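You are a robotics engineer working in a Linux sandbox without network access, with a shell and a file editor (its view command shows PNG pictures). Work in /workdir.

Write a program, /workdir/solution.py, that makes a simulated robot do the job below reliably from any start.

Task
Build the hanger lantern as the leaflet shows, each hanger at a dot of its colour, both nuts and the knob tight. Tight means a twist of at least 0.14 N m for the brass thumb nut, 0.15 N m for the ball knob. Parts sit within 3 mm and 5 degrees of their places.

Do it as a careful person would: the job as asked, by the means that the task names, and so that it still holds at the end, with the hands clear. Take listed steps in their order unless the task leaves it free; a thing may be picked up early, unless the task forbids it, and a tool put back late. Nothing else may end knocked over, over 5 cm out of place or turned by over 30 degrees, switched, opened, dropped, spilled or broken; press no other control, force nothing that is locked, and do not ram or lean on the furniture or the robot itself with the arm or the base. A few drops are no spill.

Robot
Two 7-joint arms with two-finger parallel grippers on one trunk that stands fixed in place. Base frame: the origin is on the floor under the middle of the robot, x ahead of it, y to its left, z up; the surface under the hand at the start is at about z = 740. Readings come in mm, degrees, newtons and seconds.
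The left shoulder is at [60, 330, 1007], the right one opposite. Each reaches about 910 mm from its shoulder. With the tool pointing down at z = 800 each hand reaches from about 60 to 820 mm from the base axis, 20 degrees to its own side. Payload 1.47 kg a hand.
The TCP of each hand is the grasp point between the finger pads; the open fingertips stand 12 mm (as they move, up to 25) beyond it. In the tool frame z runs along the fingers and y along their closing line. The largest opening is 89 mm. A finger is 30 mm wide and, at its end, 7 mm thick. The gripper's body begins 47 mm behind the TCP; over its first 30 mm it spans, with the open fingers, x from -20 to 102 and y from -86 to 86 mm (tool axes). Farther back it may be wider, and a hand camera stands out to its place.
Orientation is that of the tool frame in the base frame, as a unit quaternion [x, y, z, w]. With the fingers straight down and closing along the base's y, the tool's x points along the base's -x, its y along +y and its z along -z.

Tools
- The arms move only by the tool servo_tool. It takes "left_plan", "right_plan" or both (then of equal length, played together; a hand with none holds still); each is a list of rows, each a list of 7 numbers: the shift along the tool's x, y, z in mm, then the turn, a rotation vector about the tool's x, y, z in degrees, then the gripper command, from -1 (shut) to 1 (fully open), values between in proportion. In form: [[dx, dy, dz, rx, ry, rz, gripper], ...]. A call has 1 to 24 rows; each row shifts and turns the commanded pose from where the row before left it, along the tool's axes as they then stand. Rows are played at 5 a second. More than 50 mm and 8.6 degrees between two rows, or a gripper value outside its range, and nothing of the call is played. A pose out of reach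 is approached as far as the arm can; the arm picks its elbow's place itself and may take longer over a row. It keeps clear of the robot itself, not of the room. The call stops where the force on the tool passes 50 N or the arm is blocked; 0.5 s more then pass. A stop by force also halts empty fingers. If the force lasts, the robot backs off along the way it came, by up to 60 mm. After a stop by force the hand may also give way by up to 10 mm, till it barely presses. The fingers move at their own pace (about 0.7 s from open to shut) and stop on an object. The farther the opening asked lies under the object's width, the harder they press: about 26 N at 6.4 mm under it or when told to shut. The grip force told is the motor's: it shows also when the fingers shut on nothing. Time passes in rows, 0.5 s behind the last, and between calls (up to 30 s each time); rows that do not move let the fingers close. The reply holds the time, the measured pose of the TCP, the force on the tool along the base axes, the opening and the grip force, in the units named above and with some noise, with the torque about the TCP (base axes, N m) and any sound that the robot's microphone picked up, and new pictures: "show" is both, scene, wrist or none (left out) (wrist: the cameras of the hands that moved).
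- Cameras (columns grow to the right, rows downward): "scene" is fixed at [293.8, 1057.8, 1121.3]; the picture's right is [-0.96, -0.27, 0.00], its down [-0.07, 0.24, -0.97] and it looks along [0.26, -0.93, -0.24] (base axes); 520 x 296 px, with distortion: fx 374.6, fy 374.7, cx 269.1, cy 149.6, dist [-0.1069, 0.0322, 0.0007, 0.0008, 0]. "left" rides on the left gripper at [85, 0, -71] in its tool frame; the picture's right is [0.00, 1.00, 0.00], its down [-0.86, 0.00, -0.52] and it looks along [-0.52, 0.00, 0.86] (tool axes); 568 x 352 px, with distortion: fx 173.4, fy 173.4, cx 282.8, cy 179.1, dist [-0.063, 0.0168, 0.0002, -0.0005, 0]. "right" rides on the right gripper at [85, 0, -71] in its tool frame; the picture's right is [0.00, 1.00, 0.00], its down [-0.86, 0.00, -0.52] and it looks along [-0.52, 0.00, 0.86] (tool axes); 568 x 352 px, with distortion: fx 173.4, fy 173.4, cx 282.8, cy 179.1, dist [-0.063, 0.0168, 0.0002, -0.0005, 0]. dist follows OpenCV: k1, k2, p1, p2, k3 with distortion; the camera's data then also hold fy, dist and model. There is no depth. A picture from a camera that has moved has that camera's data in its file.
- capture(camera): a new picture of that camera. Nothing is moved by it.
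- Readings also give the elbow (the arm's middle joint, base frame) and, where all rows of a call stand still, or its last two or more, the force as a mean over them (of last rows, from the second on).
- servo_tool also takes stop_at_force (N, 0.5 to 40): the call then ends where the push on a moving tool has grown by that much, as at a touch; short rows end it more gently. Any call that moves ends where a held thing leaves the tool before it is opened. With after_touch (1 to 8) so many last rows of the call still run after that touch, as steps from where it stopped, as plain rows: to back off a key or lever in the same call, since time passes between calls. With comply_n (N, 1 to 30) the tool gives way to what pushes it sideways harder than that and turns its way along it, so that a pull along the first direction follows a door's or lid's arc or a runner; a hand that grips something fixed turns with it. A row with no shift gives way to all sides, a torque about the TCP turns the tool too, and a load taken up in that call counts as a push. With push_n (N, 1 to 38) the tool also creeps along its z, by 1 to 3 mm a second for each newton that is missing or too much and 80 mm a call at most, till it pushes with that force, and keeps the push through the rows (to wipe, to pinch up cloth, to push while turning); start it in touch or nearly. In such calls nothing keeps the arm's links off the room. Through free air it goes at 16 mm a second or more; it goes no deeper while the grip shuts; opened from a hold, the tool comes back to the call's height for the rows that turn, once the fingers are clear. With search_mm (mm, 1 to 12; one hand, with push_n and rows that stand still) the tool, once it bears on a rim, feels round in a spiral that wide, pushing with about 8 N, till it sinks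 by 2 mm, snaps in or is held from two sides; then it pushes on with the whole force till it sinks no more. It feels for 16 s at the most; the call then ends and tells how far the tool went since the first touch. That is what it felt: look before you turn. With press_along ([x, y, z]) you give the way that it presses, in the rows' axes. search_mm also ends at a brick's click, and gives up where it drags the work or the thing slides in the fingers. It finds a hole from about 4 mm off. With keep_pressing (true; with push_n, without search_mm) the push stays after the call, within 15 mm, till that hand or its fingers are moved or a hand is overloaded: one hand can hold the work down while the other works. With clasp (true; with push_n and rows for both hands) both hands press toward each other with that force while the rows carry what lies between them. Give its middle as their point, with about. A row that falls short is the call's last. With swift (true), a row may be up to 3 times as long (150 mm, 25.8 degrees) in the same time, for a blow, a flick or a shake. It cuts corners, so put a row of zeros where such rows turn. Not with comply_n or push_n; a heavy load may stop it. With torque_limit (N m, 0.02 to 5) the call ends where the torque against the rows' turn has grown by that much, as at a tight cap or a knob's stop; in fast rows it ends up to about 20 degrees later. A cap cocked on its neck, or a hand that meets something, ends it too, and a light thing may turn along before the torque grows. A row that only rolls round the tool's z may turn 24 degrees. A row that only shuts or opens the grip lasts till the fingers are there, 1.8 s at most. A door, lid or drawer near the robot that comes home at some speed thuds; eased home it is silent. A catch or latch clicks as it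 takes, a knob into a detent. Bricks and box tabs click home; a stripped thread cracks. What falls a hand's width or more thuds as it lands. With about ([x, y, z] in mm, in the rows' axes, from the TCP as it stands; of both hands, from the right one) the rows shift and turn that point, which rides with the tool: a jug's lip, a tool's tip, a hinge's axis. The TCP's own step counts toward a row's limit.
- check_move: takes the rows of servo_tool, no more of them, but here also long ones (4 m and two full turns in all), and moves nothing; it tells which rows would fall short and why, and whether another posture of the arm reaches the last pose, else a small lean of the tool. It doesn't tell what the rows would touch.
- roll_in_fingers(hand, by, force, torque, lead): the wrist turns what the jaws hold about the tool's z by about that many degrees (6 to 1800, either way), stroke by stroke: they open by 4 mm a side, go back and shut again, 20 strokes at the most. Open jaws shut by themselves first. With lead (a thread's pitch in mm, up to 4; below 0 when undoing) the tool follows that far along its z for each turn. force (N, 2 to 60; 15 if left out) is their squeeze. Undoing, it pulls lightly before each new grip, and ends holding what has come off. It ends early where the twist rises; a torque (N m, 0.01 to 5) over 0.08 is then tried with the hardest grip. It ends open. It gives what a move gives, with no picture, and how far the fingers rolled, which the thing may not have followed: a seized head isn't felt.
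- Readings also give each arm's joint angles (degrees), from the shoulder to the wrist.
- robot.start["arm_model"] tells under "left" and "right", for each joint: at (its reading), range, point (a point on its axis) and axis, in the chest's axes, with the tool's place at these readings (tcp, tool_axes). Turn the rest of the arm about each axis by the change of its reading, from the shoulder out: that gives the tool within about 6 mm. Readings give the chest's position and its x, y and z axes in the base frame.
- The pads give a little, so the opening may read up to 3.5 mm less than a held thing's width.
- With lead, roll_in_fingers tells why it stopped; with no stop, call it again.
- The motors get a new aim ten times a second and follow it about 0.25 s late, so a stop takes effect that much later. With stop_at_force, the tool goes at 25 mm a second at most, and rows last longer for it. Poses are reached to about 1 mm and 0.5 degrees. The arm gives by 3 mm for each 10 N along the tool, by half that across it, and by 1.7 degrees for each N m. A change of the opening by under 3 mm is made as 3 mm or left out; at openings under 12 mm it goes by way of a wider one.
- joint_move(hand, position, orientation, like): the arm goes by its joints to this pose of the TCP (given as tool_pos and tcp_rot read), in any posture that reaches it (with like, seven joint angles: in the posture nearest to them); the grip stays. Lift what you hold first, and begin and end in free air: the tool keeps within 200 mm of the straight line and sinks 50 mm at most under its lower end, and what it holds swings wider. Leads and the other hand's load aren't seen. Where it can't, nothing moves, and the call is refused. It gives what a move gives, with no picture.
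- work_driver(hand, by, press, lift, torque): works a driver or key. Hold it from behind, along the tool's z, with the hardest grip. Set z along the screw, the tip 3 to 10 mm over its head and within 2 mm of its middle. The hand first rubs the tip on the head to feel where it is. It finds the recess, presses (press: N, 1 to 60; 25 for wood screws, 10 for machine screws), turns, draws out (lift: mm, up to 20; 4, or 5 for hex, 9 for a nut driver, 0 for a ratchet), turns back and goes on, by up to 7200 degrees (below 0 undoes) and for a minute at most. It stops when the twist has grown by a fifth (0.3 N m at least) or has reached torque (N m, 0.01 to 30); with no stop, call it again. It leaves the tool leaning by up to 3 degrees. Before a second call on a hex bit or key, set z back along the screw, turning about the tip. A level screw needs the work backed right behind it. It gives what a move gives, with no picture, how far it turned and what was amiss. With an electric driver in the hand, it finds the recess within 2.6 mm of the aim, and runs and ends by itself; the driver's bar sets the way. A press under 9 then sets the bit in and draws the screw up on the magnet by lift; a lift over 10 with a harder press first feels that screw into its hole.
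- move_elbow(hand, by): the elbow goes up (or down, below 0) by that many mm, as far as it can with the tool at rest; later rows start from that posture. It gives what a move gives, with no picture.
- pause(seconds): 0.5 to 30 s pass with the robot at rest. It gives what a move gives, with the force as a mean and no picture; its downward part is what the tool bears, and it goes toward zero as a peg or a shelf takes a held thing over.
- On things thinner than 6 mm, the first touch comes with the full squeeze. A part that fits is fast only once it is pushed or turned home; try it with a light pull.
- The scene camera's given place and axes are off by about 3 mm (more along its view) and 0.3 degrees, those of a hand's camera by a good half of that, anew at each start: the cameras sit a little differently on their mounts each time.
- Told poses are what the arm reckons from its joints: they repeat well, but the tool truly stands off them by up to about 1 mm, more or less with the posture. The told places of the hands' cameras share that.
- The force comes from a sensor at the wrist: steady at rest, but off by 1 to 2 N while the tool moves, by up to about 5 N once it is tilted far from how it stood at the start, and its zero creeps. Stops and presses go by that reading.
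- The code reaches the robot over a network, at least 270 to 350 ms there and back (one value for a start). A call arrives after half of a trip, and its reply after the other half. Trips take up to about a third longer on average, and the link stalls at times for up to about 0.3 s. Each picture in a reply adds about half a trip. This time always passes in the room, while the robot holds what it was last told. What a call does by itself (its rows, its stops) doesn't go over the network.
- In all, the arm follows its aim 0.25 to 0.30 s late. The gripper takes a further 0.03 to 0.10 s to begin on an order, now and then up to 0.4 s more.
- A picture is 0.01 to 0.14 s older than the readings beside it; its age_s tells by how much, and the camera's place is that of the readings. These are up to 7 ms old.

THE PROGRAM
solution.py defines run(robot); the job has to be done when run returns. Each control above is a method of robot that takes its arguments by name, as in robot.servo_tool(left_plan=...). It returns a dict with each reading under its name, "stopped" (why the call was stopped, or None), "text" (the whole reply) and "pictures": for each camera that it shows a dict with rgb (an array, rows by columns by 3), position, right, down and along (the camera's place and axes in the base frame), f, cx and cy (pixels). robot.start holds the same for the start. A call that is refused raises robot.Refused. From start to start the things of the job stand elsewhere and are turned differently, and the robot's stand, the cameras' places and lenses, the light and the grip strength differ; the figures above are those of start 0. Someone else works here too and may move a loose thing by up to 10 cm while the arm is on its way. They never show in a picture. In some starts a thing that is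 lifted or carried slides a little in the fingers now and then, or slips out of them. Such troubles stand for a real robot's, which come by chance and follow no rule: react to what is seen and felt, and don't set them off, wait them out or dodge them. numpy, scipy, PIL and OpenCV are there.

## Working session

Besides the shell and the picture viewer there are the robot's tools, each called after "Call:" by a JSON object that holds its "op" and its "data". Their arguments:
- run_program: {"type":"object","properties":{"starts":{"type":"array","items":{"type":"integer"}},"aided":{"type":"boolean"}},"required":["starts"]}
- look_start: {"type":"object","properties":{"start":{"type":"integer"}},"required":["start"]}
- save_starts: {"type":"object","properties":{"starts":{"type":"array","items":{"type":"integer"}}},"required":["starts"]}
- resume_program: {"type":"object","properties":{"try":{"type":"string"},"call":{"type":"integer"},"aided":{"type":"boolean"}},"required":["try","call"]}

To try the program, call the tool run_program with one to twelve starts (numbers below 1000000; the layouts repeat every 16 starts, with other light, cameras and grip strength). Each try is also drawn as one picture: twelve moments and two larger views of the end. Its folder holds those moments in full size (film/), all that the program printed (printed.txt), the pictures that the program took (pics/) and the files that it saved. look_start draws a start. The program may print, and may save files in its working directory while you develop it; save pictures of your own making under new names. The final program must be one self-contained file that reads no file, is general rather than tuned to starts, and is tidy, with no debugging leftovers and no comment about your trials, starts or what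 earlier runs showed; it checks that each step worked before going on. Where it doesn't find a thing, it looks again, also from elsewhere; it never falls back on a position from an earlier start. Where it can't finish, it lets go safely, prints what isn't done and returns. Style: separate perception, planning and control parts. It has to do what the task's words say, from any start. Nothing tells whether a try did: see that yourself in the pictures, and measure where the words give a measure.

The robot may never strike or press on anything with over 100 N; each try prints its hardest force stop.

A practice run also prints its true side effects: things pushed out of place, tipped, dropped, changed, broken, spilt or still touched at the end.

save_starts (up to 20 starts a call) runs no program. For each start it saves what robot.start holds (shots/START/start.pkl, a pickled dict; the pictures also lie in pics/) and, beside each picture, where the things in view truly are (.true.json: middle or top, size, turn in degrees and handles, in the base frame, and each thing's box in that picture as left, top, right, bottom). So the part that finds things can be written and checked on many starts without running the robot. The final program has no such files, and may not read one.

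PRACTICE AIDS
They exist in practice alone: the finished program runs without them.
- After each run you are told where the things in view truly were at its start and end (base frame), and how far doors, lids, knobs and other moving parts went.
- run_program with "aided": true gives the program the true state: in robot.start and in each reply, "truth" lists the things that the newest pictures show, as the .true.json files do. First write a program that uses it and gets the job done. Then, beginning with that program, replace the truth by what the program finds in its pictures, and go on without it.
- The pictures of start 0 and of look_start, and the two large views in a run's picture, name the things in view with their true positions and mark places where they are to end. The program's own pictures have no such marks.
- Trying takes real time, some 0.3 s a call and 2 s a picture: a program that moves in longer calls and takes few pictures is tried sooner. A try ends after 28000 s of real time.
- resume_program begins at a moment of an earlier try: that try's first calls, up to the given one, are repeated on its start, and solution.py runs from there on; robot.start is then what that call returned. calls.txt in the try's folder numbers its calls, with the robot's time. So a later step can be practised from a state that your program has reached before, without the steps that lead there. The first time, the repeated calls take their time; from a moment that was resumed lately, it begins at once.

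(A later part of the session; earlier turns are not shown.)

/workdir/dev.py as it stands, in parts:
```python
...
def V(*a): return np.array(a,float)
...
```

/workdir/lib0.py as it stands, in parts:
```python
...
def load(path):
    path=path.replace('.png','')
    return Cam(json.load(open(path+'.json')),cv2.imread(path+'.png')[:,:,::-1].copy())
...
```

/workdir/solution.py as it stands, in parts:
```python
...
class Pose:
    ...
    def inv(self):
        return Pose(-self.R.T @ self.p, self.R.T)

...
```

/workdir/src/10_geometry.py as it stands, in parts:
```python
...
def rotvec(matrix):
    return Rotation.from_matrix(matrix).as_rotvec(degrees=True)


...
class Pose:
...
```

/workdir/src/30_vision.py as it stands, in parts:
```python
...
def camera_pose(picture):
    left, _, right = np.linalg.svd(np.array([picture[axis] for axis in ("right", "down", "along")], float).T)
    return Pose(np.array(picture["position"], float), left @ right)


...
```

View /workdir/start0/pics/000_scene.png

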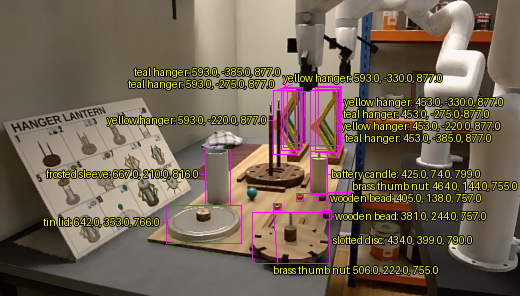

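```bash
cd /workdir && cat b.sh; ls runs/014_start0 | head; cut -c1-330 runs/014_start0/log.txt | sed -n '1,12p;40,75p'
```

```text
#!/bin/bash
cd /workdir; cat src/10_geometry.py src/40_kin.py exp/ctl.py exp/$1.py > solution.py; python -c "import ast;ast.parse(open('solution.py').read())"
calls.txt
film
film.png
log.txt
pics
printed.txt
solution.py
l go p [ 566.4   50.9 1054. ] err [-0.8  0.1  0.1] [0. 0. 0.] F [-0.4 -0.2 -0.3] T [0.04, -0.09, 0.0] gap 29.6 q [13, 21, 21, 77, -7, 82, -57] t 251.6
l jm p [ 567.9   51.2 1050.8] err [ 0.3  0.2 -0.2] [0.2 0.2 0. ] F [-0.2 -0.1  0. ] T [0.03, -0.04, 0.0] gap 29.6 q [30, 21, -1, 76, 0, 84, 169] t 257.1
l go p [ 567.2   50.8 1011.1] err [-0.4 -0.2  0.1] [0.2 0.2 0. ] F [-0.5 -0.2  0.2] T [0.04, -0.1, 0.01] gap 29.6 q [30, 21, -1, 83, 0, 77, 168] t 258.5
    truth brass thumb nut [569.0, 52.0, 986.0] -107.0 0 [980.0, 992.0]
    truth brass thumb nut [464.0, 144.0, 755.0] -61.0 0 [749.0, 761.0]
l grip p [ 567.4   51.5 1005.3] err [-0.2  0.5 -1.7] [-0.1 -0.1 -0.1] F [ 0.2  1.4 -0.1] T [-0.01, -0.06, 0.01] gap 20.0 q [31, 20, -3, 84, 1, 75, 168] t 306.6
l still p [ 567.3   51.4 1005.3] err [-0.3  0.4 -1.7] [-0.2  0.2 -0.1] F [0.3 1.8 0. ] T [0.02, -0.05, 0.03] gap 20.0 q [31, 20, -3, 84, 1, 76, 168] t 308.1
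l turn p [ 567.5   51.5 1005.3] err [-0.1  0.5 -1.6] [-0.3  0.  -0.1] F [ 0.1  0.4 -0.4] T [0.05, -0.06, 0.03] gap 20.0 q [29, 20, 0, 84, 0, 75, 148] t 309.8
l turn p [ 567.6   51.5 1005.2] err [ 0.   0.5 -1.7] [-0.2  0.1 -0. ] F [-0.3  0.4 -0.3] T [0.0, -0.13, -0.01] gap 20.0 q [27, 20, 2, 84, 0, 75, 129] t 311.5
l turn p [ 567.7   51.5 1005.2] err [ 0.1  0.5 -1.6] [-0.2  0.1 -0.1] F [-0.6  0.1 -0.1] T [-0.02, -0.07, -0.01] gap 20.0 q [25, 21, 4, 84, -1, 76, 110] t 313.1
l turn p [ 568.    51.5 1005.2] err [ 0.4  0.5 -1.6] [-0.1  0.1  0.3] F [1.6 0.9 2.1] T [0.04, -0.11, 0.03] gap 19.7 q [23, 21, 7, 84, -2, 76, 90] t 314.8
l turn p [ 567.9   51.1 1005.2] err [ 0.3  0.1 -1.5] [-0.2 -0.1  0.2] F [ 0.9 -0.4  2.2] T [-0.01, -0.09, 0.06] gap 19.7 q [21, 21, 9, 84, -3, 75, 71] t 316.4
    truth brass thumb nut [569.0, 51.0, 985.0] 50.0 0 [979.0, 991.0]
    truth brass thumb nut [464.0, 144.0, 755.0] -61.0 0 [749.0, 761.0]
    truth lantern base [566.0, 5.0, 870.0] -93.0 0 [749.0, 991.0]
l grip p [ 568.5   51.1 1004.7] err [ 0.9  0.1 -1.3] [-0.4  0.1  0. ] F [-0.8 -0.2  0.4] T [0.02, -0.07, 0.0] gap 25.5 q [19, 21, 12, 84, -4, 75, 52] t 353.2
l go p [ 567.3   50.4 1004.5] err [-0.3 -0.6 -1.5] [-0.3  0.1  0. ] F [-2.2  0.5  3.8] T [-0.06, -0.03, -0.02] gap 25.5 q [31, 21, -3, 84, 2, 75, 168] t 355.2
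l grip p [ 568.5   51.5 1004.8] err [ 0.9  0.5 -1.2] [-0.4  0.2  0.3] F [0.9 0.2 3. ] T [-0.02, -0.04, 0.0] gap 20.0 q [31, 21, -4, 84, 2, 75, 168] t 356.4
l still p [ 568.4   51.5 1004.8] err [ 0.8  0.5 -1.2] [-0.4  0.2  0.3] F [0.8 0.  3.1] T [0.01, -0.07, 0.01] gap 20.0 q [31, 21, -4, 84, 2, 75, 168] t 357.9
l turn p [ 568.7   50.6 1004.8] err [ 1.1 -0.4 -1.1] [-0.3 -0.1  0.7] F [ 2.3 -1.8  3. ] T [-0.17, -0.03, 0.18] gap 20.0 q [30, 21, -1, 84, 1, 75, 149] t 359.6
l turn p [ 568.4   50.6 1004.8] err [ 0.8 -0.4 -1.1] [-0.2 -0.   0.4] F [ 1.5 -0.5  3.4] T [-0.08, -0.07, 0.15] gap 19.7 q [28, 21, 1, 84, 0, 75, 129] t 361.2
l turn p [ 568.2   50.8 1004.8] err [ 0.6 -0.2 -1. ] [-0.2  0.   0.2] F [ 0.  -0.9  3.6] T [-0.02, -0.11, 0.08] gap 19.7 q [26, 21, 4, 84, -1, 75, 110] t 362.9
l turn p [ 567.9   50.4 1004.8] err [ 0.3 -0.6 -1. ] [-0.3 -0.   0.4] F [-0.4 -0.4  3.5] T [-0.15, -0.12, 0.14] gap 19.7 q [24, 21, 6, 84, -2, 75, 90] t 364.5
l turn p [ 567.8   50.9 1004.8] err [ 0.2 -0.1 -0.9] [-0.3  0.   0.6] F [ 0.5 -0.7  3.5] T [-0.13, -0.04, 0.16] gap 20.0 q [22, 21, 9, 84, -3, 75, 71] t 366.2
l turn p [ 568.    50.7 1004.8] err [ 0.4 -0.3 -0.9] [-0.4  0.1  0.5] F [ 0.8 -0.7  3.5] T [-0.17, -0.08, 0.15] gap 20.0 q [20, 21, 11, 84, -4, 75, 52] t 367.8
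    truth brass thumb nut [570.0, 52.0, 985.0] 39.0 0 [979.0, 991.0]
    truth brass thumb nut [464.0, 144.0, 755.0] -61.0 0 [749.0, 761.0]
    truth lantern base [566.0, 6.0, 870.0] -94.0 0 [749.0, 991.0]
l grip p [ 567.9   50.6 1004.7] err [ 0.3 -0.4 -1. ] [-0.4  0.1  0.6] F [-0.9 -0.2 -0.1] T [0.05, -0.13, -0.01] gap 25.5 q [20, 21, 11, 84, -4, 76, 52] t 370.0
l go p [ 567.4   51.6 1004.7] err [-0.2  0.6 -1. ] [0.1 0.2 0.4] F [-2.7  1.1  4.4] T [-0.04, -0.01, -0.05] gap 25.5 q [32, 21, -4, 84, 2, 76, 168] t 372.0
l grip p [ 568.1   52.1 1004.7] err [ 0.5  1.1 -1. ] [-0.2  0.2  0.2] F [-0.5  1.3  3.8] T [0.01, -0.07, -0.01] gap 19.7 q [32, 21, -4, 84, 2, 76, 168] t 373.3
l still p [ 568.1   52.1 1004.7] err [ 0.5  1.1 -1. ] [-0.2  0.2  0.4] F [-0.6  1.2  4.1] T [0.0, -0.02, 0.02] gap 19.7 q [32, 21, -4, 84, 2, 76, 168] t 374.8
l turn p [ 569.4   50.5 1004.7] err [ 1.8 -0.5 -0.9] [-0.4  0.1  0.7] F [ 2.7 -0.5  3.1] T [-0.12, 0.01, 0.09] gap 19.7 q [30, 21, -2, 84, 1, 75, 149] t 376.4
l turn p [ 569.2   50.1 1004.9] err [ 1.6 -0.9 -0.7] [-0.4 -0.1  0.6] F [ 2.7 -2.1  3. ] T [-0.08, -0.01, 0.16] gap 20.0 q [28, 21, 0, 84, 0, 75, 129] t 378.1
l turn p [ 569.1   50.4 1004.9] err [ 1.5 -0.6 -0.6] [-0.3 -0.1  0.7] F [ 3.3 -1.5  3. ] T [-0.11, -0.1, 0.2] gap 20.0 q [26, 21, 3, 84, -1, 75, 110] t 379.7
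l turn p [ 569.3   50.1 1004.8] err [ 1.7 -0.9 -0.6] [-0.3 -0.2  0.5] F [ 2.9 -1.7  4.1] T [-0.06, -0.05, 0.18] gap 20.0 q [24, 21, 5, 84, -2, 75, 90] t 381.4
l turn p [ 568.6   50.  1004.8] err [ 1.  -1.  -0.6] [-0.4 -0.2  0.7] F [ 2.2 -2.9  4.3] T [-0.12, -0.08, 0.2] gap 20.0 q [22, 21, 8, 84, -3, 75, 71] t 383.0
l turn p [ 567.6   49.4 1004.6] err [ 0.  -1.6 -0.7] [-0.4  0.1  0.4] F [-0.2 -2.   4.8] T [-0.08, -0.03, 0.13] gap 19.7 q [20, 21, 10, 84, -4, 75, 52] t 384.7
    truth brass thumb nut [570.0, 51.0, 985.0] 37.0 0 [979.0, 991.0]
    truth brass thumb nut [464.0, 144.0, 755.0] -61.0 0 [749.0, 761.0]
    truth lantern base [566.0, 5.0, 870.0] -95.0 0 [749.0, 991.0]
l grip p [ 567.6   49.4 1004.5] err [ 0.  -1.6 -0.8] [-0.4  0.1  0.5] F [-0.3 -0.4 -0.2] T [0.07, -0.07, 0.0] gap 25.5 q [20, 21, 10, 84, -3, 75, 52] t 387.3
l go p [ 567.5   51.8 1004.2] err [-0.1  0.8 -1.1] [-0.1 -0.1  0.2] F [-1.9  2.5  5.1] T [0.03, -0.05, -0.02] gap 25.5 q [33, 20, -5, 84, 2, 75, 168] t 389.4
l go p [ 567.6   51.2 1061.2] err [ 0.   0.2 -4.1] [-0.1  0.   0.1] F [-0.2 -0.3 -0.7] T [0.08, -0.05, 0.0] gap 25.5 q [33, 21, -5, 74, 2, 85, 168] t 390.7
    truth slotted disc [566.0, 5.0, 1004.0] -95.0 0 [971.0, 1037.0]
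    truth brass thumb nut [570.0, 51.0, 986.0] 39.0 0 [980.0, 992.0]
    truth brass thumb nut [464.0, 144.0, 755.0] -61.0 0 [749.0, 761.0]
    truth lantern base [566.0, 5.0, 870.0] -95.0 0 [749.0, 991.0]
```

```bash
cd /workdir && cut -c1-300 runs/013_start0/log.txt | sed -n '1,70p'; head -20 runs/013_start0/calls.txt | cut -c1-250
```

```text
l go p [ 566.5   50.9 1063.9] err [-0.7  0.1  0. ] [0. 0. 0.] F [-0.4 -0.3 -0.3] T [0.07, -0.08, 0.01] gap 29.6 q [13, 21, 21, 75, -7, 84, -57] t 251.6
l jm p [ 430.1  300.6 1100.2] err [0.1 0.6 0.2] [-0.1 -0.2 -0. ] F [-0.6 -0.3 -0.2] T [0.07, -0.11, 0.01] gap 29.6 q [5, -29, 0, 125, -1, 74, 5] t 253.9
r grip p [ 380.1 -230.3 1120. ] err [ 0.  -0.1  0. ] [0. 0. 0.] F [-0.2  0.3  0.2] T [-0.05, -0.03, -0.01] gap 36.0 q [18, -27, 0, 117, 0, 89, -3] t 255.3
r jm p [ 414.6 -228.4 1079.3] err [0.1 0.2 0.3] [-0.1  0.  -0.2] F [-0.2 -0.1  0.8] T [-0.01, -0.04, -0.01] gap 36.0 q [5, -24, -1, 124, 20, 79, -90] t 258.2
r go p [ 414.9 -228.4 1043.5] err [ 0.4  0.2 -0.5] [-0.  -0.  -0.3] F [-0.1 -0.4  0.8] T [0.02, -0.01, -0.01] gap 36.0 q [5, -24, -1, 130, 20, 74, -91] t 259.6
r go p [ 414.4 -228.8 1008.7] err [-0.1 -0.2 -0.3] [-0.  -0.  -0.3] F [-0.3 -0.3  0.4] T [0.03, -0.05, -0.02] gap 36.0 q [5, -23, -1, 135, 21, 68, -93] t 261.6
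    truth slotted disc [568.0, 6.0, 1004.0] -90.0 0 [971.0, 1037.0]
r grip p [ 414.3 -228.8 1008.7] err [-0.2 -0.2 -0.3] [-0.1  0.  -0.1] F [-0.2  0.   0.8] T [-0.04, -0.03, -0.01] gap 15.9 q [5, -23, -1, 135, 21, 68, -93] t 263.1
    truth yellow hanger [451.0, -220.0, 878.0] 0.0 0 [752.0, 1003.0]
    truth yellow hanger [453.0, -330.0, 877.0] 0.0 1 [751.0, 1003.0]
    truth yellow hanger [593.0, -220.0, 877.0] 0.0 1 [751.0, 1003.0]
    truth yellow hanger [593.0, -330.0, 877.0] 0.0 1 [751.0, 1003.0]
r go p [ 414.6 -228.5 1045.1] err [0.1 0.1 0.1] [-0.1  0.  -0.1] F [-0.4 -0.6  0.1] T [0.05, -0.04, -0.02] gap 15.9 q [5, -24, -1, 130, 20, 74, -91] t 265.1
    truth yellow hanger [452.0, -220.0, 914.0] 0.0 0 [789.0, 1039.0]
    truth yellow hanger [453.0, -330.0, 877.0] 0.0 1 [751.0, 1003.0]
    truth yellow hanger [593.0, -220.0, 877.0] 0.0 1 [751.0, 1003.0]
    truth yellow hanger [593.0, -330.0, 877.0] 0.0 1 [751.0, 1003.0]
r go p [ 414.  -143.1 1044.4] err [-0.5  0.5 -0.1] [-0.1 -0.   0.1] F [-0.1 -0.6 -0.3] T [0.08, -0.01, -0.01] gap 15.9 q [10, -21, 7, 128, 23, 69, -81] t 266.7
r go p [ 560.1 -133.5 1044.1] err [ 0.1  0.1 -0.4] [-0.1  0.  -0.1] F [-0.3 -0.3  0.1] T [0.02, -0.03, -0.02] gap 15.9 q [9, 7, 5, 99, 20, 70, -82] t 268.7
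r go p [ 602.1 -100.6 1044.6] err [ 0.4 -0.2  0.1] [ 0.2 -0.2 -0.1] F [ 0.5 -1.3 -0.3] T [0.18, 0.08, 0.07] gap 15.9 q [17, 6, 6, 104, -1, 50, 1] t 271.9
r go p [ 594.   -82.2 1040.7] err [-0.  -0.3  0.2] [ 0.1 -0.   0. ] F [ 0.4 -0.7  0.2] T [0.1, 0.08, 0.04] gap 15.9 q [19, 6, 7, 104, -2, 50, 4] t 273.4
r go p [ 585.9  -61.2 1041.3] err [0.4 0.1 0.8] [ 0.1 -0.   0. ] F [ 0.3 -1.4 -0.1] T [0.19, 0.06, 0.06] gap 15.9 q [20, 7, 8, 103, -3, 50, 7] t 275.9
    truth slotted disc [568.0, 6.0, 1004.0] -90.0 0 [971.0, 1037.0]
    truth yellow hanger [608.0, -92.0, 910.0] -68.0 0 [785.0, 1035.0]
    truth yellow hanger [453.0, -330.0, 877.0] 0.0 1 [751.0, 1003.0]
    truth yellow hanger [593.0, -220.0, 877.0] 0.0 1 [751.0, 1003.0]
    truth yellow hanger [593.0, -330.0, 877.0] 0.0 1 [751.0, 1003.0]
    truth lantern base [568.0, 6.0, 870.0] -91.0 0 [749.0, 991.0]
--- offset 0 0
r go p [ 585.9  -61.3 1041.2] err [0.4 0.  0.7] [ 0.1 -0.   0. ] F [ 0.3 -1.4 -0.1] T [0.19, 0.06, 0.06] gap 15.9 q [20, 7, 8, 103, -3, 50, 7] t 277.3
r touch p [ 585.8  -61.3 1009.3] err [ 0.3  0.  -0. ] [ 0.3 -0.   0. ] F [ 0.1 -1.2  1.4] T [0.17, 0.08, 0.06] gap 15.9 q [20, 8, 8, 107, -4, 45, 7] t 280.9 stopped in row 12 (right hand): the force on the tool changed by as much as was asked; the commanded pose now lies on the row's line, as far al
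   foot z 751.8282901392049
    truth lantern base [568.0, 6.0, 870.0] -91.0 0 [749.0, 991.0]
r go p [ 585.4  -60.8 1040.2] err [-0.1  0.5 -0.3] [ 0.3 -0.   0. ] F [ 0.4 -1.  -0.1] T [0.15, 0.08, 0.06] gap 15.9 q [20, 7, 8, 104, -3, 50, 7] t 282.7
--- offset 0 1
r go p [ 586.3  -60.5 1039.9] err [-0.1  0.4 -0.6] [ 0.1 -0.   0. ] F [ 0.7 -1.2 -0.2] T [0.17, 0.13, 0.06] gap 15.9 q [20, 7, 8, 103, -4, 50, 7] t 284.0
r touch p [ 586.5  -60.5 1009.3] err [ 0.1  0.4 -0. ] [ 0.3 -0.   0. ] F [ 0.7 -1.   1.1] T [0.16, 0.13, 0.07] gap 15.9 q [20, 8, 8, 107, -4, 45, 7] t 287.9 stopped in row 12 (right hand): the force on the tool changed by as much as was asked; the commanded pose now lies on the row's line, as far al
   foot z 751.8282901392049
    truth lantern base [568.0, 6.0, 870.0] -91.0 0 [749.0, 991.0]
r go p [ 586.8  -60.8 1040.5] err [0.4 0.1 0. ] [ 0.3 -0.   0. ] F [ 0.7 -0.6 -0.1] T [0.09, 0.12, 0.03] gap 15.9 q [20, 7, 8, 103, -3, 50, 7] t 289.7
--- offset 0 -1
r go p [ 584.7  -61.5 1040.5] err [0.1 0.2 0. ] [ 0.1 -0.   0. ] F [ 0.4 -0.7 -0.3] T [0.1, 0.06, 0.03] gap 15.9 q [20, 7, 8, 104, -3, 50, 7] t 290.9
r touch p [ 584.8  -61.8 1015.8] err [ 0.2 -0.1 -0. ] [ 0.2 -0.3 -0.1] F [ 2.1 -0.8  0.8] T [0.14, 0.03, 0.04] gap 15.9 q [20, 7, 8, 107, -4, 46, 7] t 294.0 stopped in row 11 (right hand): the force on the tool changed by as much as was asked; the commanded pose now lies on the row's line, as far al
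   foot z 758.3604895696615
    truth lantern base [568.0, 6.0, 870.0] -91.0 0 [749.0, 991.0]
r go p [ 584.2  -61.8 1040.2] err [-0.4 -0.1 -0.3] [0.2 0.1 0.1] F [ 0.6 -0.8  0.1] T [0.11, 0.12, 0.04] gap 15.9 q [20, 6, 8, 104, -3, 50, 7] t 295.6
--- offset 0 2
r go p [ 587.3  -60.6 1040.6] err [-0.1 -0.   0.1] [ 0.1 -0.   0. ] F [ 0.5 -1.   0.3] T [0.14, 0.13, 0.05] gap 15.9 q [20, 7, 8, 103, -4, 50, 7] t 296.9
r touch p [ 587.5  -60.5 1032.9] err [ 0.1  0.1 -0. ] [ 0.2 -0.2 -0. ] F [ 0.7 -1.1  0.6] T [0.19, 0.01, 0.07] gap 15.9 q [20, 7, 8, 104, -4, 48, 7] t 298.8 stopped in row 6 (right hand): the force on the tool changed by as much as was asked; the commanded pose now lies on the row's line, as far alo
   foot z 775.441030797652
    truth lantern base [568.0, 6.0, 870.0] -91.0 0 [749.0, 991.0]
r go p [ 587.4  -60.4 1040.4] err [ 0.   0.2 -0.1] [ 0.1 -0.   0. ] F [ 0.6 -0.9  0. ] T [0.12, 0.11, 0.04] gap 15.9 q [20, 7, 8, 103, -4, 50, 7] t 300.0
--- offset 0 -2
r go p [ 583.8  -61.6 1040.4] err [ 0.1  0.5 -0.1] [ 0.1 -0.   0. ] F [ 1.  -0.9  0.2] T [0.12, 0.18, 0.06] gap 15.9 q [20, 6, 8, 104, -3, 50, 7] t 301.3
r touch p [ 582.9  -61.7 1032.9] err [-0.8  0.4 -0. ] [ 0.2 -0.3 -0.1] F [ 0.5 -0.8  0.9] T [0.12, 0.07, 0.04] gap 15.9 q [20, 6, 8, 106, -4, 48, 7] t 303.2 stopped in row 6 (right hand): the force on the tool changed by as much as was asked; the commanded pose now lies on the row's line, as far alo
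   foot z 775.463948005995
    truth lantern base [568.0, 6.0, 870.0] -91.0 0 [749.0, 991.0]
r go p [ 583.   -61.8 1040. ] err [-0.7  0.3 -0.5] [0.1 0.2 0. ] F [ 0.8 -0.8 -0.2] T [0.13, 0.08, 0.05] gap 15.9 q [20, 6, 8, 104, -3, 50, 7] t 304.4
--- offset 0 3
r go p [ 588.2  -60.3 1040.1] err [-0.1 -0.1 -0.4] [0.1 0.2 0. ] F [ 0.4 -1.2 -0.3] T [0.16, 0.09, 0.06] gap 15.9 q [20, 7, 8, 103, -3, 50, 7] t 305.7
r touch p [ 587.5  -60.  1015.7] err [-0.8  0.2 -0. ] [-0.   0.2 -0. ] F [ 0.8 -0.8 -0.4] T [0.08, 0.03, 0.04] gap 15.9 q [20, 8, 8, 106, -4, 46, 8] t 308.7 stopped in row 11 (right hand): the force on the tool changed by as much as was asked; the commanded pose now lies on the row's line, as far al
   foot z 758.187055801521
    truth lantern base [568.0, 6.0, 870.0] -91.0 0 [749.0, 991.0]
r go p [ 588.1  -59.9 1040.9] err [-0.2  0.3  0.4] [0.1 0.2 0. ] F [ 0.4 -0.7 -0.3] T [0.11, 0.06, 0.03] gap 15.9 q [20, 7, 8, 102, -4, 50, 7] t 310.3
--- offset 0 -3
r go p [ 582.7  -62.5 1041.3] err [-0.  -0.   0.8] [0.2 0.1 0. ] F [ 1.7 -0.5  0. ] T [0.15, 0.04, 0.03] gap 15.9 q [20, 6, 8, 104, -3, 50, 7] t 311.6
r touch p [ 582.4  -61.9 1032.9] err [-0.3  0.6 -0. ] [0.2 0.1 0. ] F [ 0.8 -1.1  1. ] T [0.19, 0.02, 0.06] gap 15.9 q [20, 6, 8, 105, -3, 48, 7] t 313.6 stopped in row 6 (right hand): the force on the tool changed by as much as was asked; the commanded pose now lies on the row's line, as far along 
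   foot z 775.4116122581377
    truth lantern base [568.0, 5.0, 870.0] -91.0 0 [749.0, 991.0]
r go p [ 582.5  -62.  1040.4] err [-0.2  0.5 -0.1] [0.1 0.2 0. ] F [ 0.9 -0.5 -0.2] T [0.1, 0.1, 0.03] gap 15.9 q [20, 6, 8, 104, -3, 50, 7] t 314.8
1 3.7 s joint_move
2 7.5 s joint_move
3 10.8 s joint_move
4 12.2 s servo_tool
5 13.5 s servo_tool
6 15.5 s servo_tool
7 17.6 s servo_tool
8 19.3 s servo_tool
9 21.1 s joint_move
10 22.1 s servo_tool
11 24.5 s servo_tool
12 28.9 s servo_tool
13 30.9 s servo_tool
14 32.7 s servo_tool
15 34.6 s servo_tool
16 37.0 s joint_move
17 38.7 s joint_move
18 40.8 s servo_tool
19 42.2 s servo_tool
20 44.2 s servo_tool
```

```bash
cd /workdir && ls runs/013_start0/pics | grep png | tr '\n' ' '; echo; ls runs/014_start0/pics | grep png | tr '\n' ' '; echo; ls runs/008_start0/pics | grep png | tr '\n' ' '; echo; ls runs/009_start0/pics | grep png | tr '\n' ' '; cat sheet.py; cat data.py; ls v | head -50
```

```text
119_left.png 124_right.png 125_right.png 126_right.png 128_right.png 130_right.png 131_right.png 132_right.png 132_scene.png 133_right.png 135_right.png 138_right.png 142_right.png 145_right.png 148_right.png 152_right.png 155_right.png 158_right.png 162_right.png 165_right.png 
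119_left.png 138_left.png 148_left.png 160_left.png 172_left.png 184_left.png 195_left.png 199_left.png 203_right.png 208_right.png 210_right.png 212_right.png 216_left.png 217_left.png 219_left.png 223_left.png 223_scene.png 224_left.png 224_scene.png 226_left.png 226_scene.png 230_left.png 231_left.png 233_left.png 236_left.png 236_scene.png 241_left.png 255_left.png 269_left.png 283_left.png 296_left.png 309_left.png 322_left.png 324_left.png 324_scene.png 
000_left.png 000_right.png 000_scene.png 006_left.png 008_left.png 010_left.png 010_scene.png 012_left.png 013_left.png 013_scene.png 014_left.png 014_scene.png 016_left.png 016_scene.png 022_left.png 023_left.png 026_left.png 026_scene.png 029_left.png 029_scene.png 030_left.png 030_scene.png 032_left.png 032_scene.png 033_left.png 033_scene.png 035_left.png 035_scene.png 041_left.png 042_left.png 045_left.png 049_left.png 049_scene.png 053_left.png 053_scene.png 058_left.png 059_left.png 061_left.png 065_left.png 065_scene.png 069_left.png 069_scene.png 
083_left.png 084_left.png 086_left.png 090_left.png 090_scene.png 091_left.png 091_scene.png 093_left.png 093_scene.png 097_left.png 098_left.png 101_left.png 105_left.png 105_scene.png 109_left.png 112_left.png 115_left.png import sys,cv2,numpy as np,os
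def sheet(fs,out,cols=3,k=1,crop=None):
    ims=[]
    for f in fs:
        im=cv2.imread(f)
        if crop: im=im[crop[1]:crop[3],crop[0]:crop[2]]
        im=cv2.resize(im,None,fx=k,fy=k,interpolation=cv2.INTER_CUBIC)
        cv2.putText(im,os.path.basename(f)[:-4],(3,14),0,.5,(255,0,255),1)
        ims.append(im)
    h=max(i.shape[0] for i in ims);w=max(i.shape[1] for i in ims)
    ims=[cv2.copyMakeBorder(i,0,h-i.shape[0],0,w-i.shape[1],0) for i in ims]
    while len(ims)%cols: ims.append(ims[0]*0)
    cv2.imwrite(out,np.vstack([np.hstack(ims[i:i+cols]) for i in range(0,len(ims),cols)]))
if __name__=='__main__':
    sheet(sys.argv[4:],sys.argv[1],int(sys.argv[2]),float(sys.argv[3]))
import glob,json
STARTS=(1,2,4,5,6,7,8,10,11,13,14,15)
def truth(s):
    T={}
    for f in glob.glob(f'/workdir/shots/{s}/pics/*.true.json'):
        for t in json.load(open(f))['things']: T[(t['name'],tuple(t['centre']))]=t
    return list(T.values())
def lefts(s): return sorted(glob.glob(f'/workdir/runs/012_start{s}/pics/*_left.png'))
def rights(s): return sorted(glob.glob(f'/workdir/runs/012_start{s}/pics/*_right.png'))
def base(s):
    h=[t['centre'] for t in truth(s) if 'hanger' in t['name']]
    return min(c[0] for c in h)+114,max(c[1] for c in h)+224
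a.png
all_left.png
all_right.png
all_scene.png
b.png
c.png
d.png
e.png
leaf.png
s.png
s0_left.png
s0_right.png
s0_scene.png
```

```bash
cd /workdir && python sheet.py v/a.png 3 0.9 runs/008_start0/pics/{010,013,014,026,029,030,049,065}_left.png runs/009_start0/pics/{083,086,090}_left.png runs/013_start0/pics/{126,131,132,133}_right.png runs/014_start0/pics/{219,223,236}_left.png
```

```text
(no output)
```

View /workdir/v/a.png

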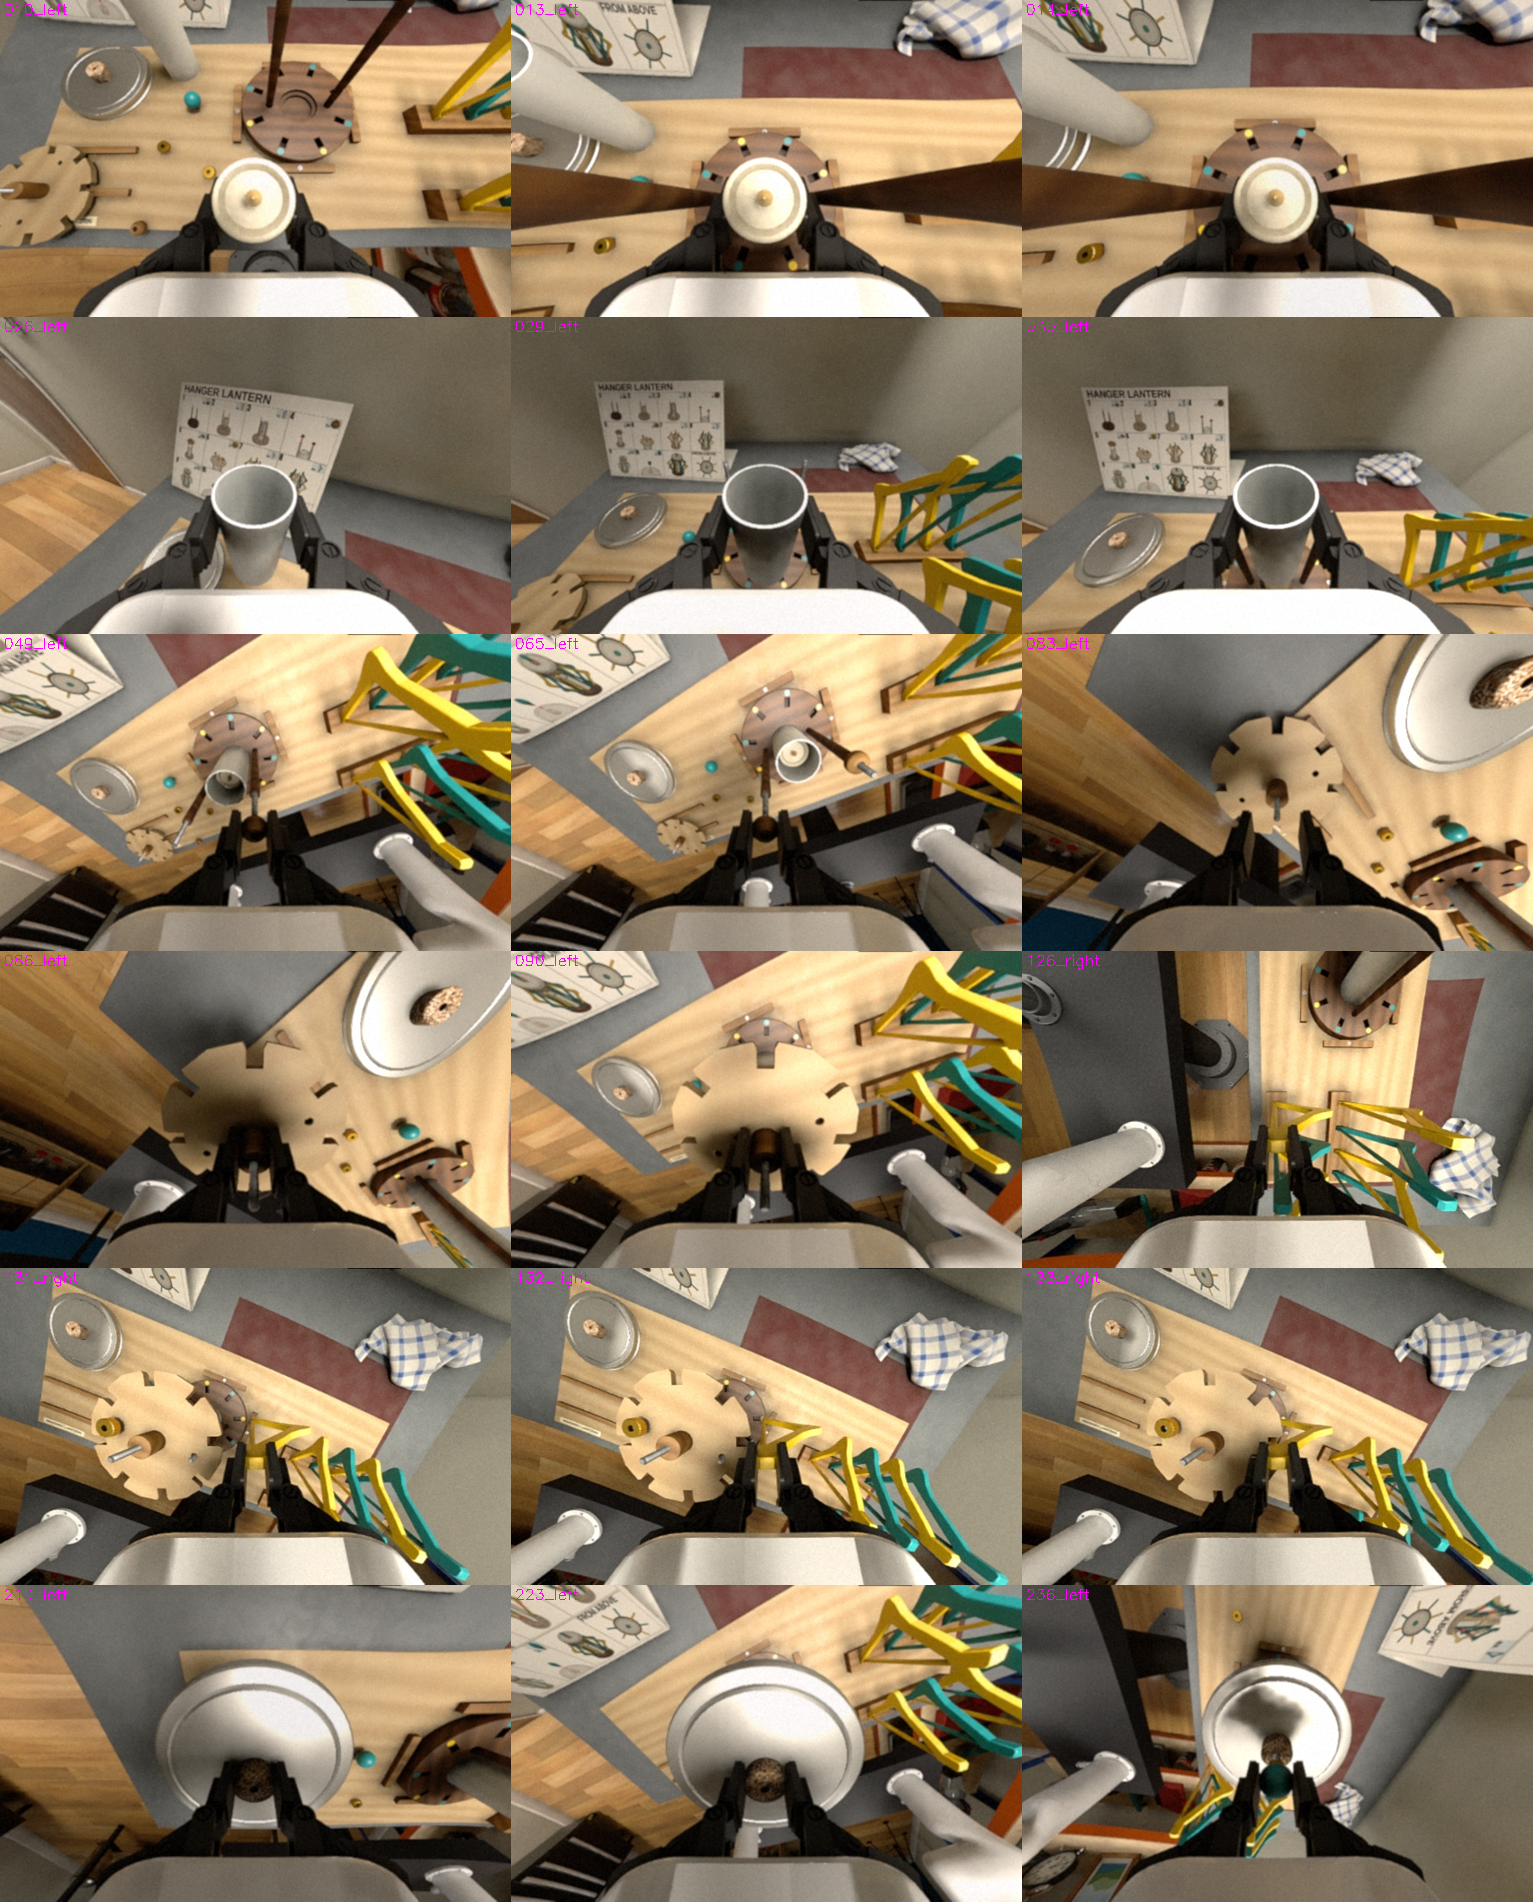

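```bash
cd /workdir && cut -c1-700 runs/015_start0/log.txt | sed -n '1,60p' | grep -v "^    " | cut -c1-420; grep -h -o "stopped in.*" runs/01[345]_start0/log.txt | sed 's/[0-9]\+/N/g' | sort | uniq -c; python - <<'E'
from dev import *
for s in range(16):
    st=pickle.load(open(f'shots/{s}/start.pkl','rb'))
    o=[]
    for h in ('left','right'):
        t=Pose(V(*st[h+'_tool_pos']),Rotation.from_quat(st[h+'_tcp_rot']).as_matrix())
        m=t.inv@camera_pose(st['pictures'][h]);o+=[m.p,rotvec(MOUNT.R.T@m.R),round(st['pictures'][h]['f'],1)]
    print(s,*o)
print(st.keys(),st['pictures']['left'].keys())
E
```

```text
l go p [ 566.4   50.9 1054. ] err [-0.8  0.1  0.1] [0. 0. 0.] F [-0.4 -0.2 -0.3] T [0.04, -0.09, 0.0] gap 29.6 q [13, 21, 21, 77, -7, 82, -57] t 251.6
l jm p [ 567.6   51.6 1050.9] err [-0.2  0.4  0.1] [0. 0. 0.] F [ 0.  -0.4 -0.1] T [0.06, -0.02, 0.01] gap 29.6 q [30, 21, -1, 76, 0, 83, 169] t 257.0
l go p [ 567.7   51.5 1010.9] err [-0.1  0.3  0.1] [0. 0. 0.] F [-0.2 -0.1 -0.1] T [0.03, -0.05, 0.0] gap 29.6 q [30, 21, -1, 83, 0, 76, 168] t 258.5
l seat p [ 567.3   51.1 1004.9] err [-0.5 -0.1 -1.6] [-0.3  0.2  0.3] F [-1.5  0.5  2.4] T [0.01, -0.07, -0.03] gap 26.1 q [31, 21, -4, 84, 2, 76, 168] t 309.3
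l roll p [ 573.3   40.9 1004.9] err [0. 0. 0.] [0. 0. 0.] F [-0.6 -0.4  0. ] T [0.07, -0.1, 0.0] gap 29.6 q [11, 24, 24, 80, -10, 77, -65] t 321.5 fingers rolled: 240.0 strokes: 2
l roll p [ 570.9   26.5 1036.9] err [0. 0. 0.] [0. 0. 0.] F [-0.8 -1.5 -2.2] T [0.12, -0.11, -0.02] gap 5.5 q [19, 24, 13, 76, 0, 80, 8] t 373.8 fingers rolled: 100.0 strokes: 2 stopped: the grip shut on nothing
l go p [ 566.6   38.3 1038.1] err [ -1.2 -12.9  31.5] [-3.4 -1.4 -0.9] F [ -6.1 -12.8  35.2] T [-0.91, 0.43, -0.19] gap 7.2 q [35, 19, -7, 81, 5, 77, 166] t 379.5
l fast p [ 569.2   52.6 1009.7] err [1.4 1.4 3.1] [-0.2 -0.3  0.6] F [-0.2 -0.1  3.6] T [-0.01, -0.16, -0.02] gap 27.5 q [35, 20, -8, 84, 3, 76, 167] t 383.2
l fast p [ 569.4   52.6 1010.1] err [1.6 1.4 3.5] [-0.2 -0.2  0.8] F [ 1.2 -0.3  4.4] T [0.03, -0.08, -0.01] gap 27.5 q [35, 21, -8, 83, 3, 76, 168] t 387.8
l fast p [ 568.9   52.4 1009.5] err [1.1 1.2 2.9] [-0.3 -0.4  0.5] F [ 1.  -0.5  4.3] T [0.06, -0.17, -0.01] gap 28.1 q [35, 20, -8, 84, 3, 76, 167] t 392.7
l fast p [ 568.8   52.4 1009.2] err [1.  1.2 2.6] [-0.2 -0.5  0.8] F [ 1.1 -0.3  4.5] T [0.03, -0.14, -0.02] gap 28.1 q [35, 20, -8, 84, 3, 75, 168] t 397.5
l grip p [ 565.9   49.  1016.4] err [-1.9 -2.2  9.8] [-0.5 -0.4  0.3] F [-6.9 -1.7 13.9] T [-0.01, -0.07, -0.04] gap 0.0 q [36, 20, -8, 83, 3, 76, 167] t 399.4
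l still p [ 565.9   49.1 1016.3] err [-1.9 -2.1  9.7] [-0.5 -0.4  0.3] F [-6.5 -1.9 13.9] T [0.04, -0.01, -0.07] gap 0.0 q [36, 20, -8, 83, 3, 76, 167] t 400.7
finger force 21.2
[(0.03, 0.0), (0.05, 0.0), (0.06, 0.0), (0.05, 0.0), (0.06, 0.0), (0.05, 0.0), (0.0, 0.0), (0.05, 0.0), (0.06, 0.0), (0.07, 0.0), (0.06, 0.0), (0.07, 0.0), (0.07, 0.0), (0.07, 0.0), (0.07, 0.0), (0.07, 0.0), (0.05, 0.0), (0.07, 0.0)]
[0.05, 0.05, 0.04, 0.04, 0.03, 0.04] t: 435.3
left_tool_pos: [568.9, 52.5, 1016.1]
left_tcp_rot: [0.725, 0.688, 0.003, 0.004]
left_force: [-1.4, 1.0, 13.1]
left_mean force: [-1.4, 1.09, 13.06]
left_torque: [0.05, -0.14, 0.04]
left_finger_gap: 0.0
left_finger_force: 21.6
left_joint angles: [30.0, 20.1, -1.7, 82.9, 0.5, 76.4, 115.3]
left_elbow: [190.9, 256.0, 1264.1]
right_tool_pos: [379.8, -230.1, 1119.9]
right_tcp_rot: [0.985, 0.174, 0.0, 0.0]
right_force: [0.2, -0.5, 0.4]
right_mean force: [0.22, -0.33, 0.25]
right_torque: [0.07, 0.03, -0.01]
right_finger_gap: 88.7
right_finger_force: 0.1
right_joint angles: [17.6, -26.6, -0.2, 117.1, -0.1, 89.4, -2.6]
right_elbow: [-19.9, -355.9, 1293.0]
chest position: [-0.3, 0.0, 1007.0]
chest axes: [[1.0, 0.0, 0.0003], [0.0, 1.0, 0.0], [-0.0003, 0.0, 1.0]]
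l grip p [ 568.5   52.6 1016.6] err [ 0.7  1.4 10. ] [-0.1 -0.6  1.6] F [-1.6 -0.2  1.1] T [0.06, -0.11, 0.0] gap 29.6 q [30, 20, -2, 83, 0, 76, 116] t 437.6
l go p [ 567.7   52.1 1057.1] err [-0.1  0.9  0.5] [-0.2 -0.1  0.5] F [-0.5  0.   0. ] T [0.01, -0.1, 0.0] gap 29.9 q [30, 21, -2, 75, 1, 84, 115] t 438.9
l grip p [ 567.8   52.1 1057. ] err [0.  0.9 0.4] [-0.2 -0.1  0.5] F [-0.8  0.1 -0.3] T [0.01, -0.14, 0.0] gap 78.0 q [30, 21, -2, 75, 1, 84, 115] t 440.4
l jm p [ 567.4    3.9 1052.5] err [-0.1 -0.6 -0.1] [ 0.   0.2 -0.2] F [-0.5  0.1 -0.1] T [-0.01, -0.1, 0.0] gap 78.0 q [31, 27, 3, 66, -1, 86, 95] t 441.9
l go p [ 567.1    4.3 1032.3] err [-0.4 -0.2 -0.3] [0.1 0.1 0.1] F [-0.6  0.  -0.2] T [0.01, -0.11, 0.0] gap 78.0 q [31, 26, 3, 71, -1, 83, 96] t 443.1
l go p [567.3   4.7 997.2] err [-0.2  0.2 -0.4] [0.1 0.1 0.1] F [-0.7 -0.1 -0.3] T [0.02, -0.11, 0.0] gap 78.0 q [31, 26, 3, 77, -1, 77, 96] t 446.2
l span20 p [567.3   4.5 997.6] err [-0.2  0.   0. ] [-0.   0.1 -0.1] F [-0.6 -0.3 -0.1] T [0.06, -0.11, 0.0] gap 78.0 q [28, 26, 6, 77, -2, 77, 76] t 448.0
      2 stopped in row N (left hand): the force on the tool changed by as much as was asked; the commanded pose now lies on the row's line, as far along as the tool got
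      1 stopped in row N (left hand): the torque grew by the amount asked; the commanded pose is now the measured one
     10 stopped in row N (right hand): the force on the tool changed by as much as was asked; the commanded pose now lies on the row's line, as far along as the tool got
0 [ 84.94  -0.1  -70.53] [-0.08 -0.    0.02] 173.4 [ 84.76   0.14 -69.97] [-0.04 -0.04 -0.1 ] 173.4
1 [ 85.     0.07 -70.7 ] [ 0.06  0.01 -0.02] 173.4 [ 85.5  -0.2 -69.9] [-0.03  0.08 -0.05] 173.4
2 [ 84.9    0.11 -70.6 ] [-0.05 -0.05 -0.  ] 173.4 [ 85.5   -0.26 -70.1 ] [-0.02 -0.08 -0.04] 173.4
3 [ 85.1    0.37 -70.4 ] [ 0.03 -0.11 -0.06] 173.4 [ 84.8   0.6 -70. ] [ 0.07 -0.08 -0.12] 173.4
4 [ 85.16   0.   -70.37] [-0.04 -0.    0.04] 173.4 [ 84.8   -0.67 -70.  ] [-0.02  0.07 -0.01] 173.4
5 [ 85.     0.14 -70.9 ] [ 0.05 -0.03  0.  ] 173.4 [ 85.5   -0.23 -69.9 ] [ 0.02 -0.04  0.02] 173.4
6 [ 85.   -0.3 -70.4] [ 0.04  0.13 -0.14] 173.4 [ 85.46   0.37 -70.27] [ 0.11  0.05 -0.08] 173.4
7 [ 84.8   0.  -70.6] [-0.   -0.02  0.02] 173.4 [ 84.4    0.23 -70.2 ] [ 0.    0.03 -0.06] 173.4
8 [ 85.1    0.24 -70.7 ] [0.04 0.06 0.01] 173.4 [ 85.6   0.1 -70. ] [-0.    0.06  0.01] 173.4
9 [ 84.94   0.06 -70.43] [-0.04  0.03  0.04] 173.4 [ 85.16   0.27 -70.27] [-0.05 -0.07  0.03] 173.4
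10 [ 85.3    0.07 -70.7 ] [ 0.05 -0.    0.11] 173.4 [ 85.7   0.1 -70. ] [0.   0.02 0.03] 173.4
11 [ 85.1    0.13 -70.7 ] [-0.02  0.03 -0.14] 173.4 [ 84.62   0.46 -70.14] [ 0.02  0.05 -0.06] 173.4
12 [ 84.9   0.  -70.5] [ 0.03 -0.06  0.01] 173.4 [ 85.2   0.5 -70.2] [ 0.   -0.06  0.  ] 173.4
13 [ 84.94  -0.4  -70.53] [-0.01  0.09 -0.13] 173.4 [ 84.86  -0.37 -70.07] [ 0.06  0.1  -0.07] 173.4
14 [ 84.9    0.04 -70.  ] [-0.08 -0.01 -0.01] 173.4 [ 85.3   -0.23 -70.1 ] [-0.06 -0.05 -0.01] 173.4
15 [ 85.   -0.1 -70.6] [-0.05 -0.06  0.05] 173.4 [ 84.6   -0.57 -69.9 ] [-0.09  0.01  0.09] 173.4
dict_keys(['stopped', 'text', 't', 'left_tool_pos', 'left_tcp_rot', 'left_force', 'left_torque', 'left_finger_gap', 'left_finger_force', 'left_joint angles', 'left_elbow', 'right_tool_pos', 'right_tcp_rot', 'right_force', 'right_torque', 'right_finger_gap', 'right_finger_force', 'right_joint angles', 'right_elbow', 'chest position', 'chest axes', 'pictures', 'arm_model']) dict_keys(['position', 'right', 'down', 'along', 'f', 'cx', 'cy', 'fy', 'dist', 'model', 'age_s', 'rgb'])
```

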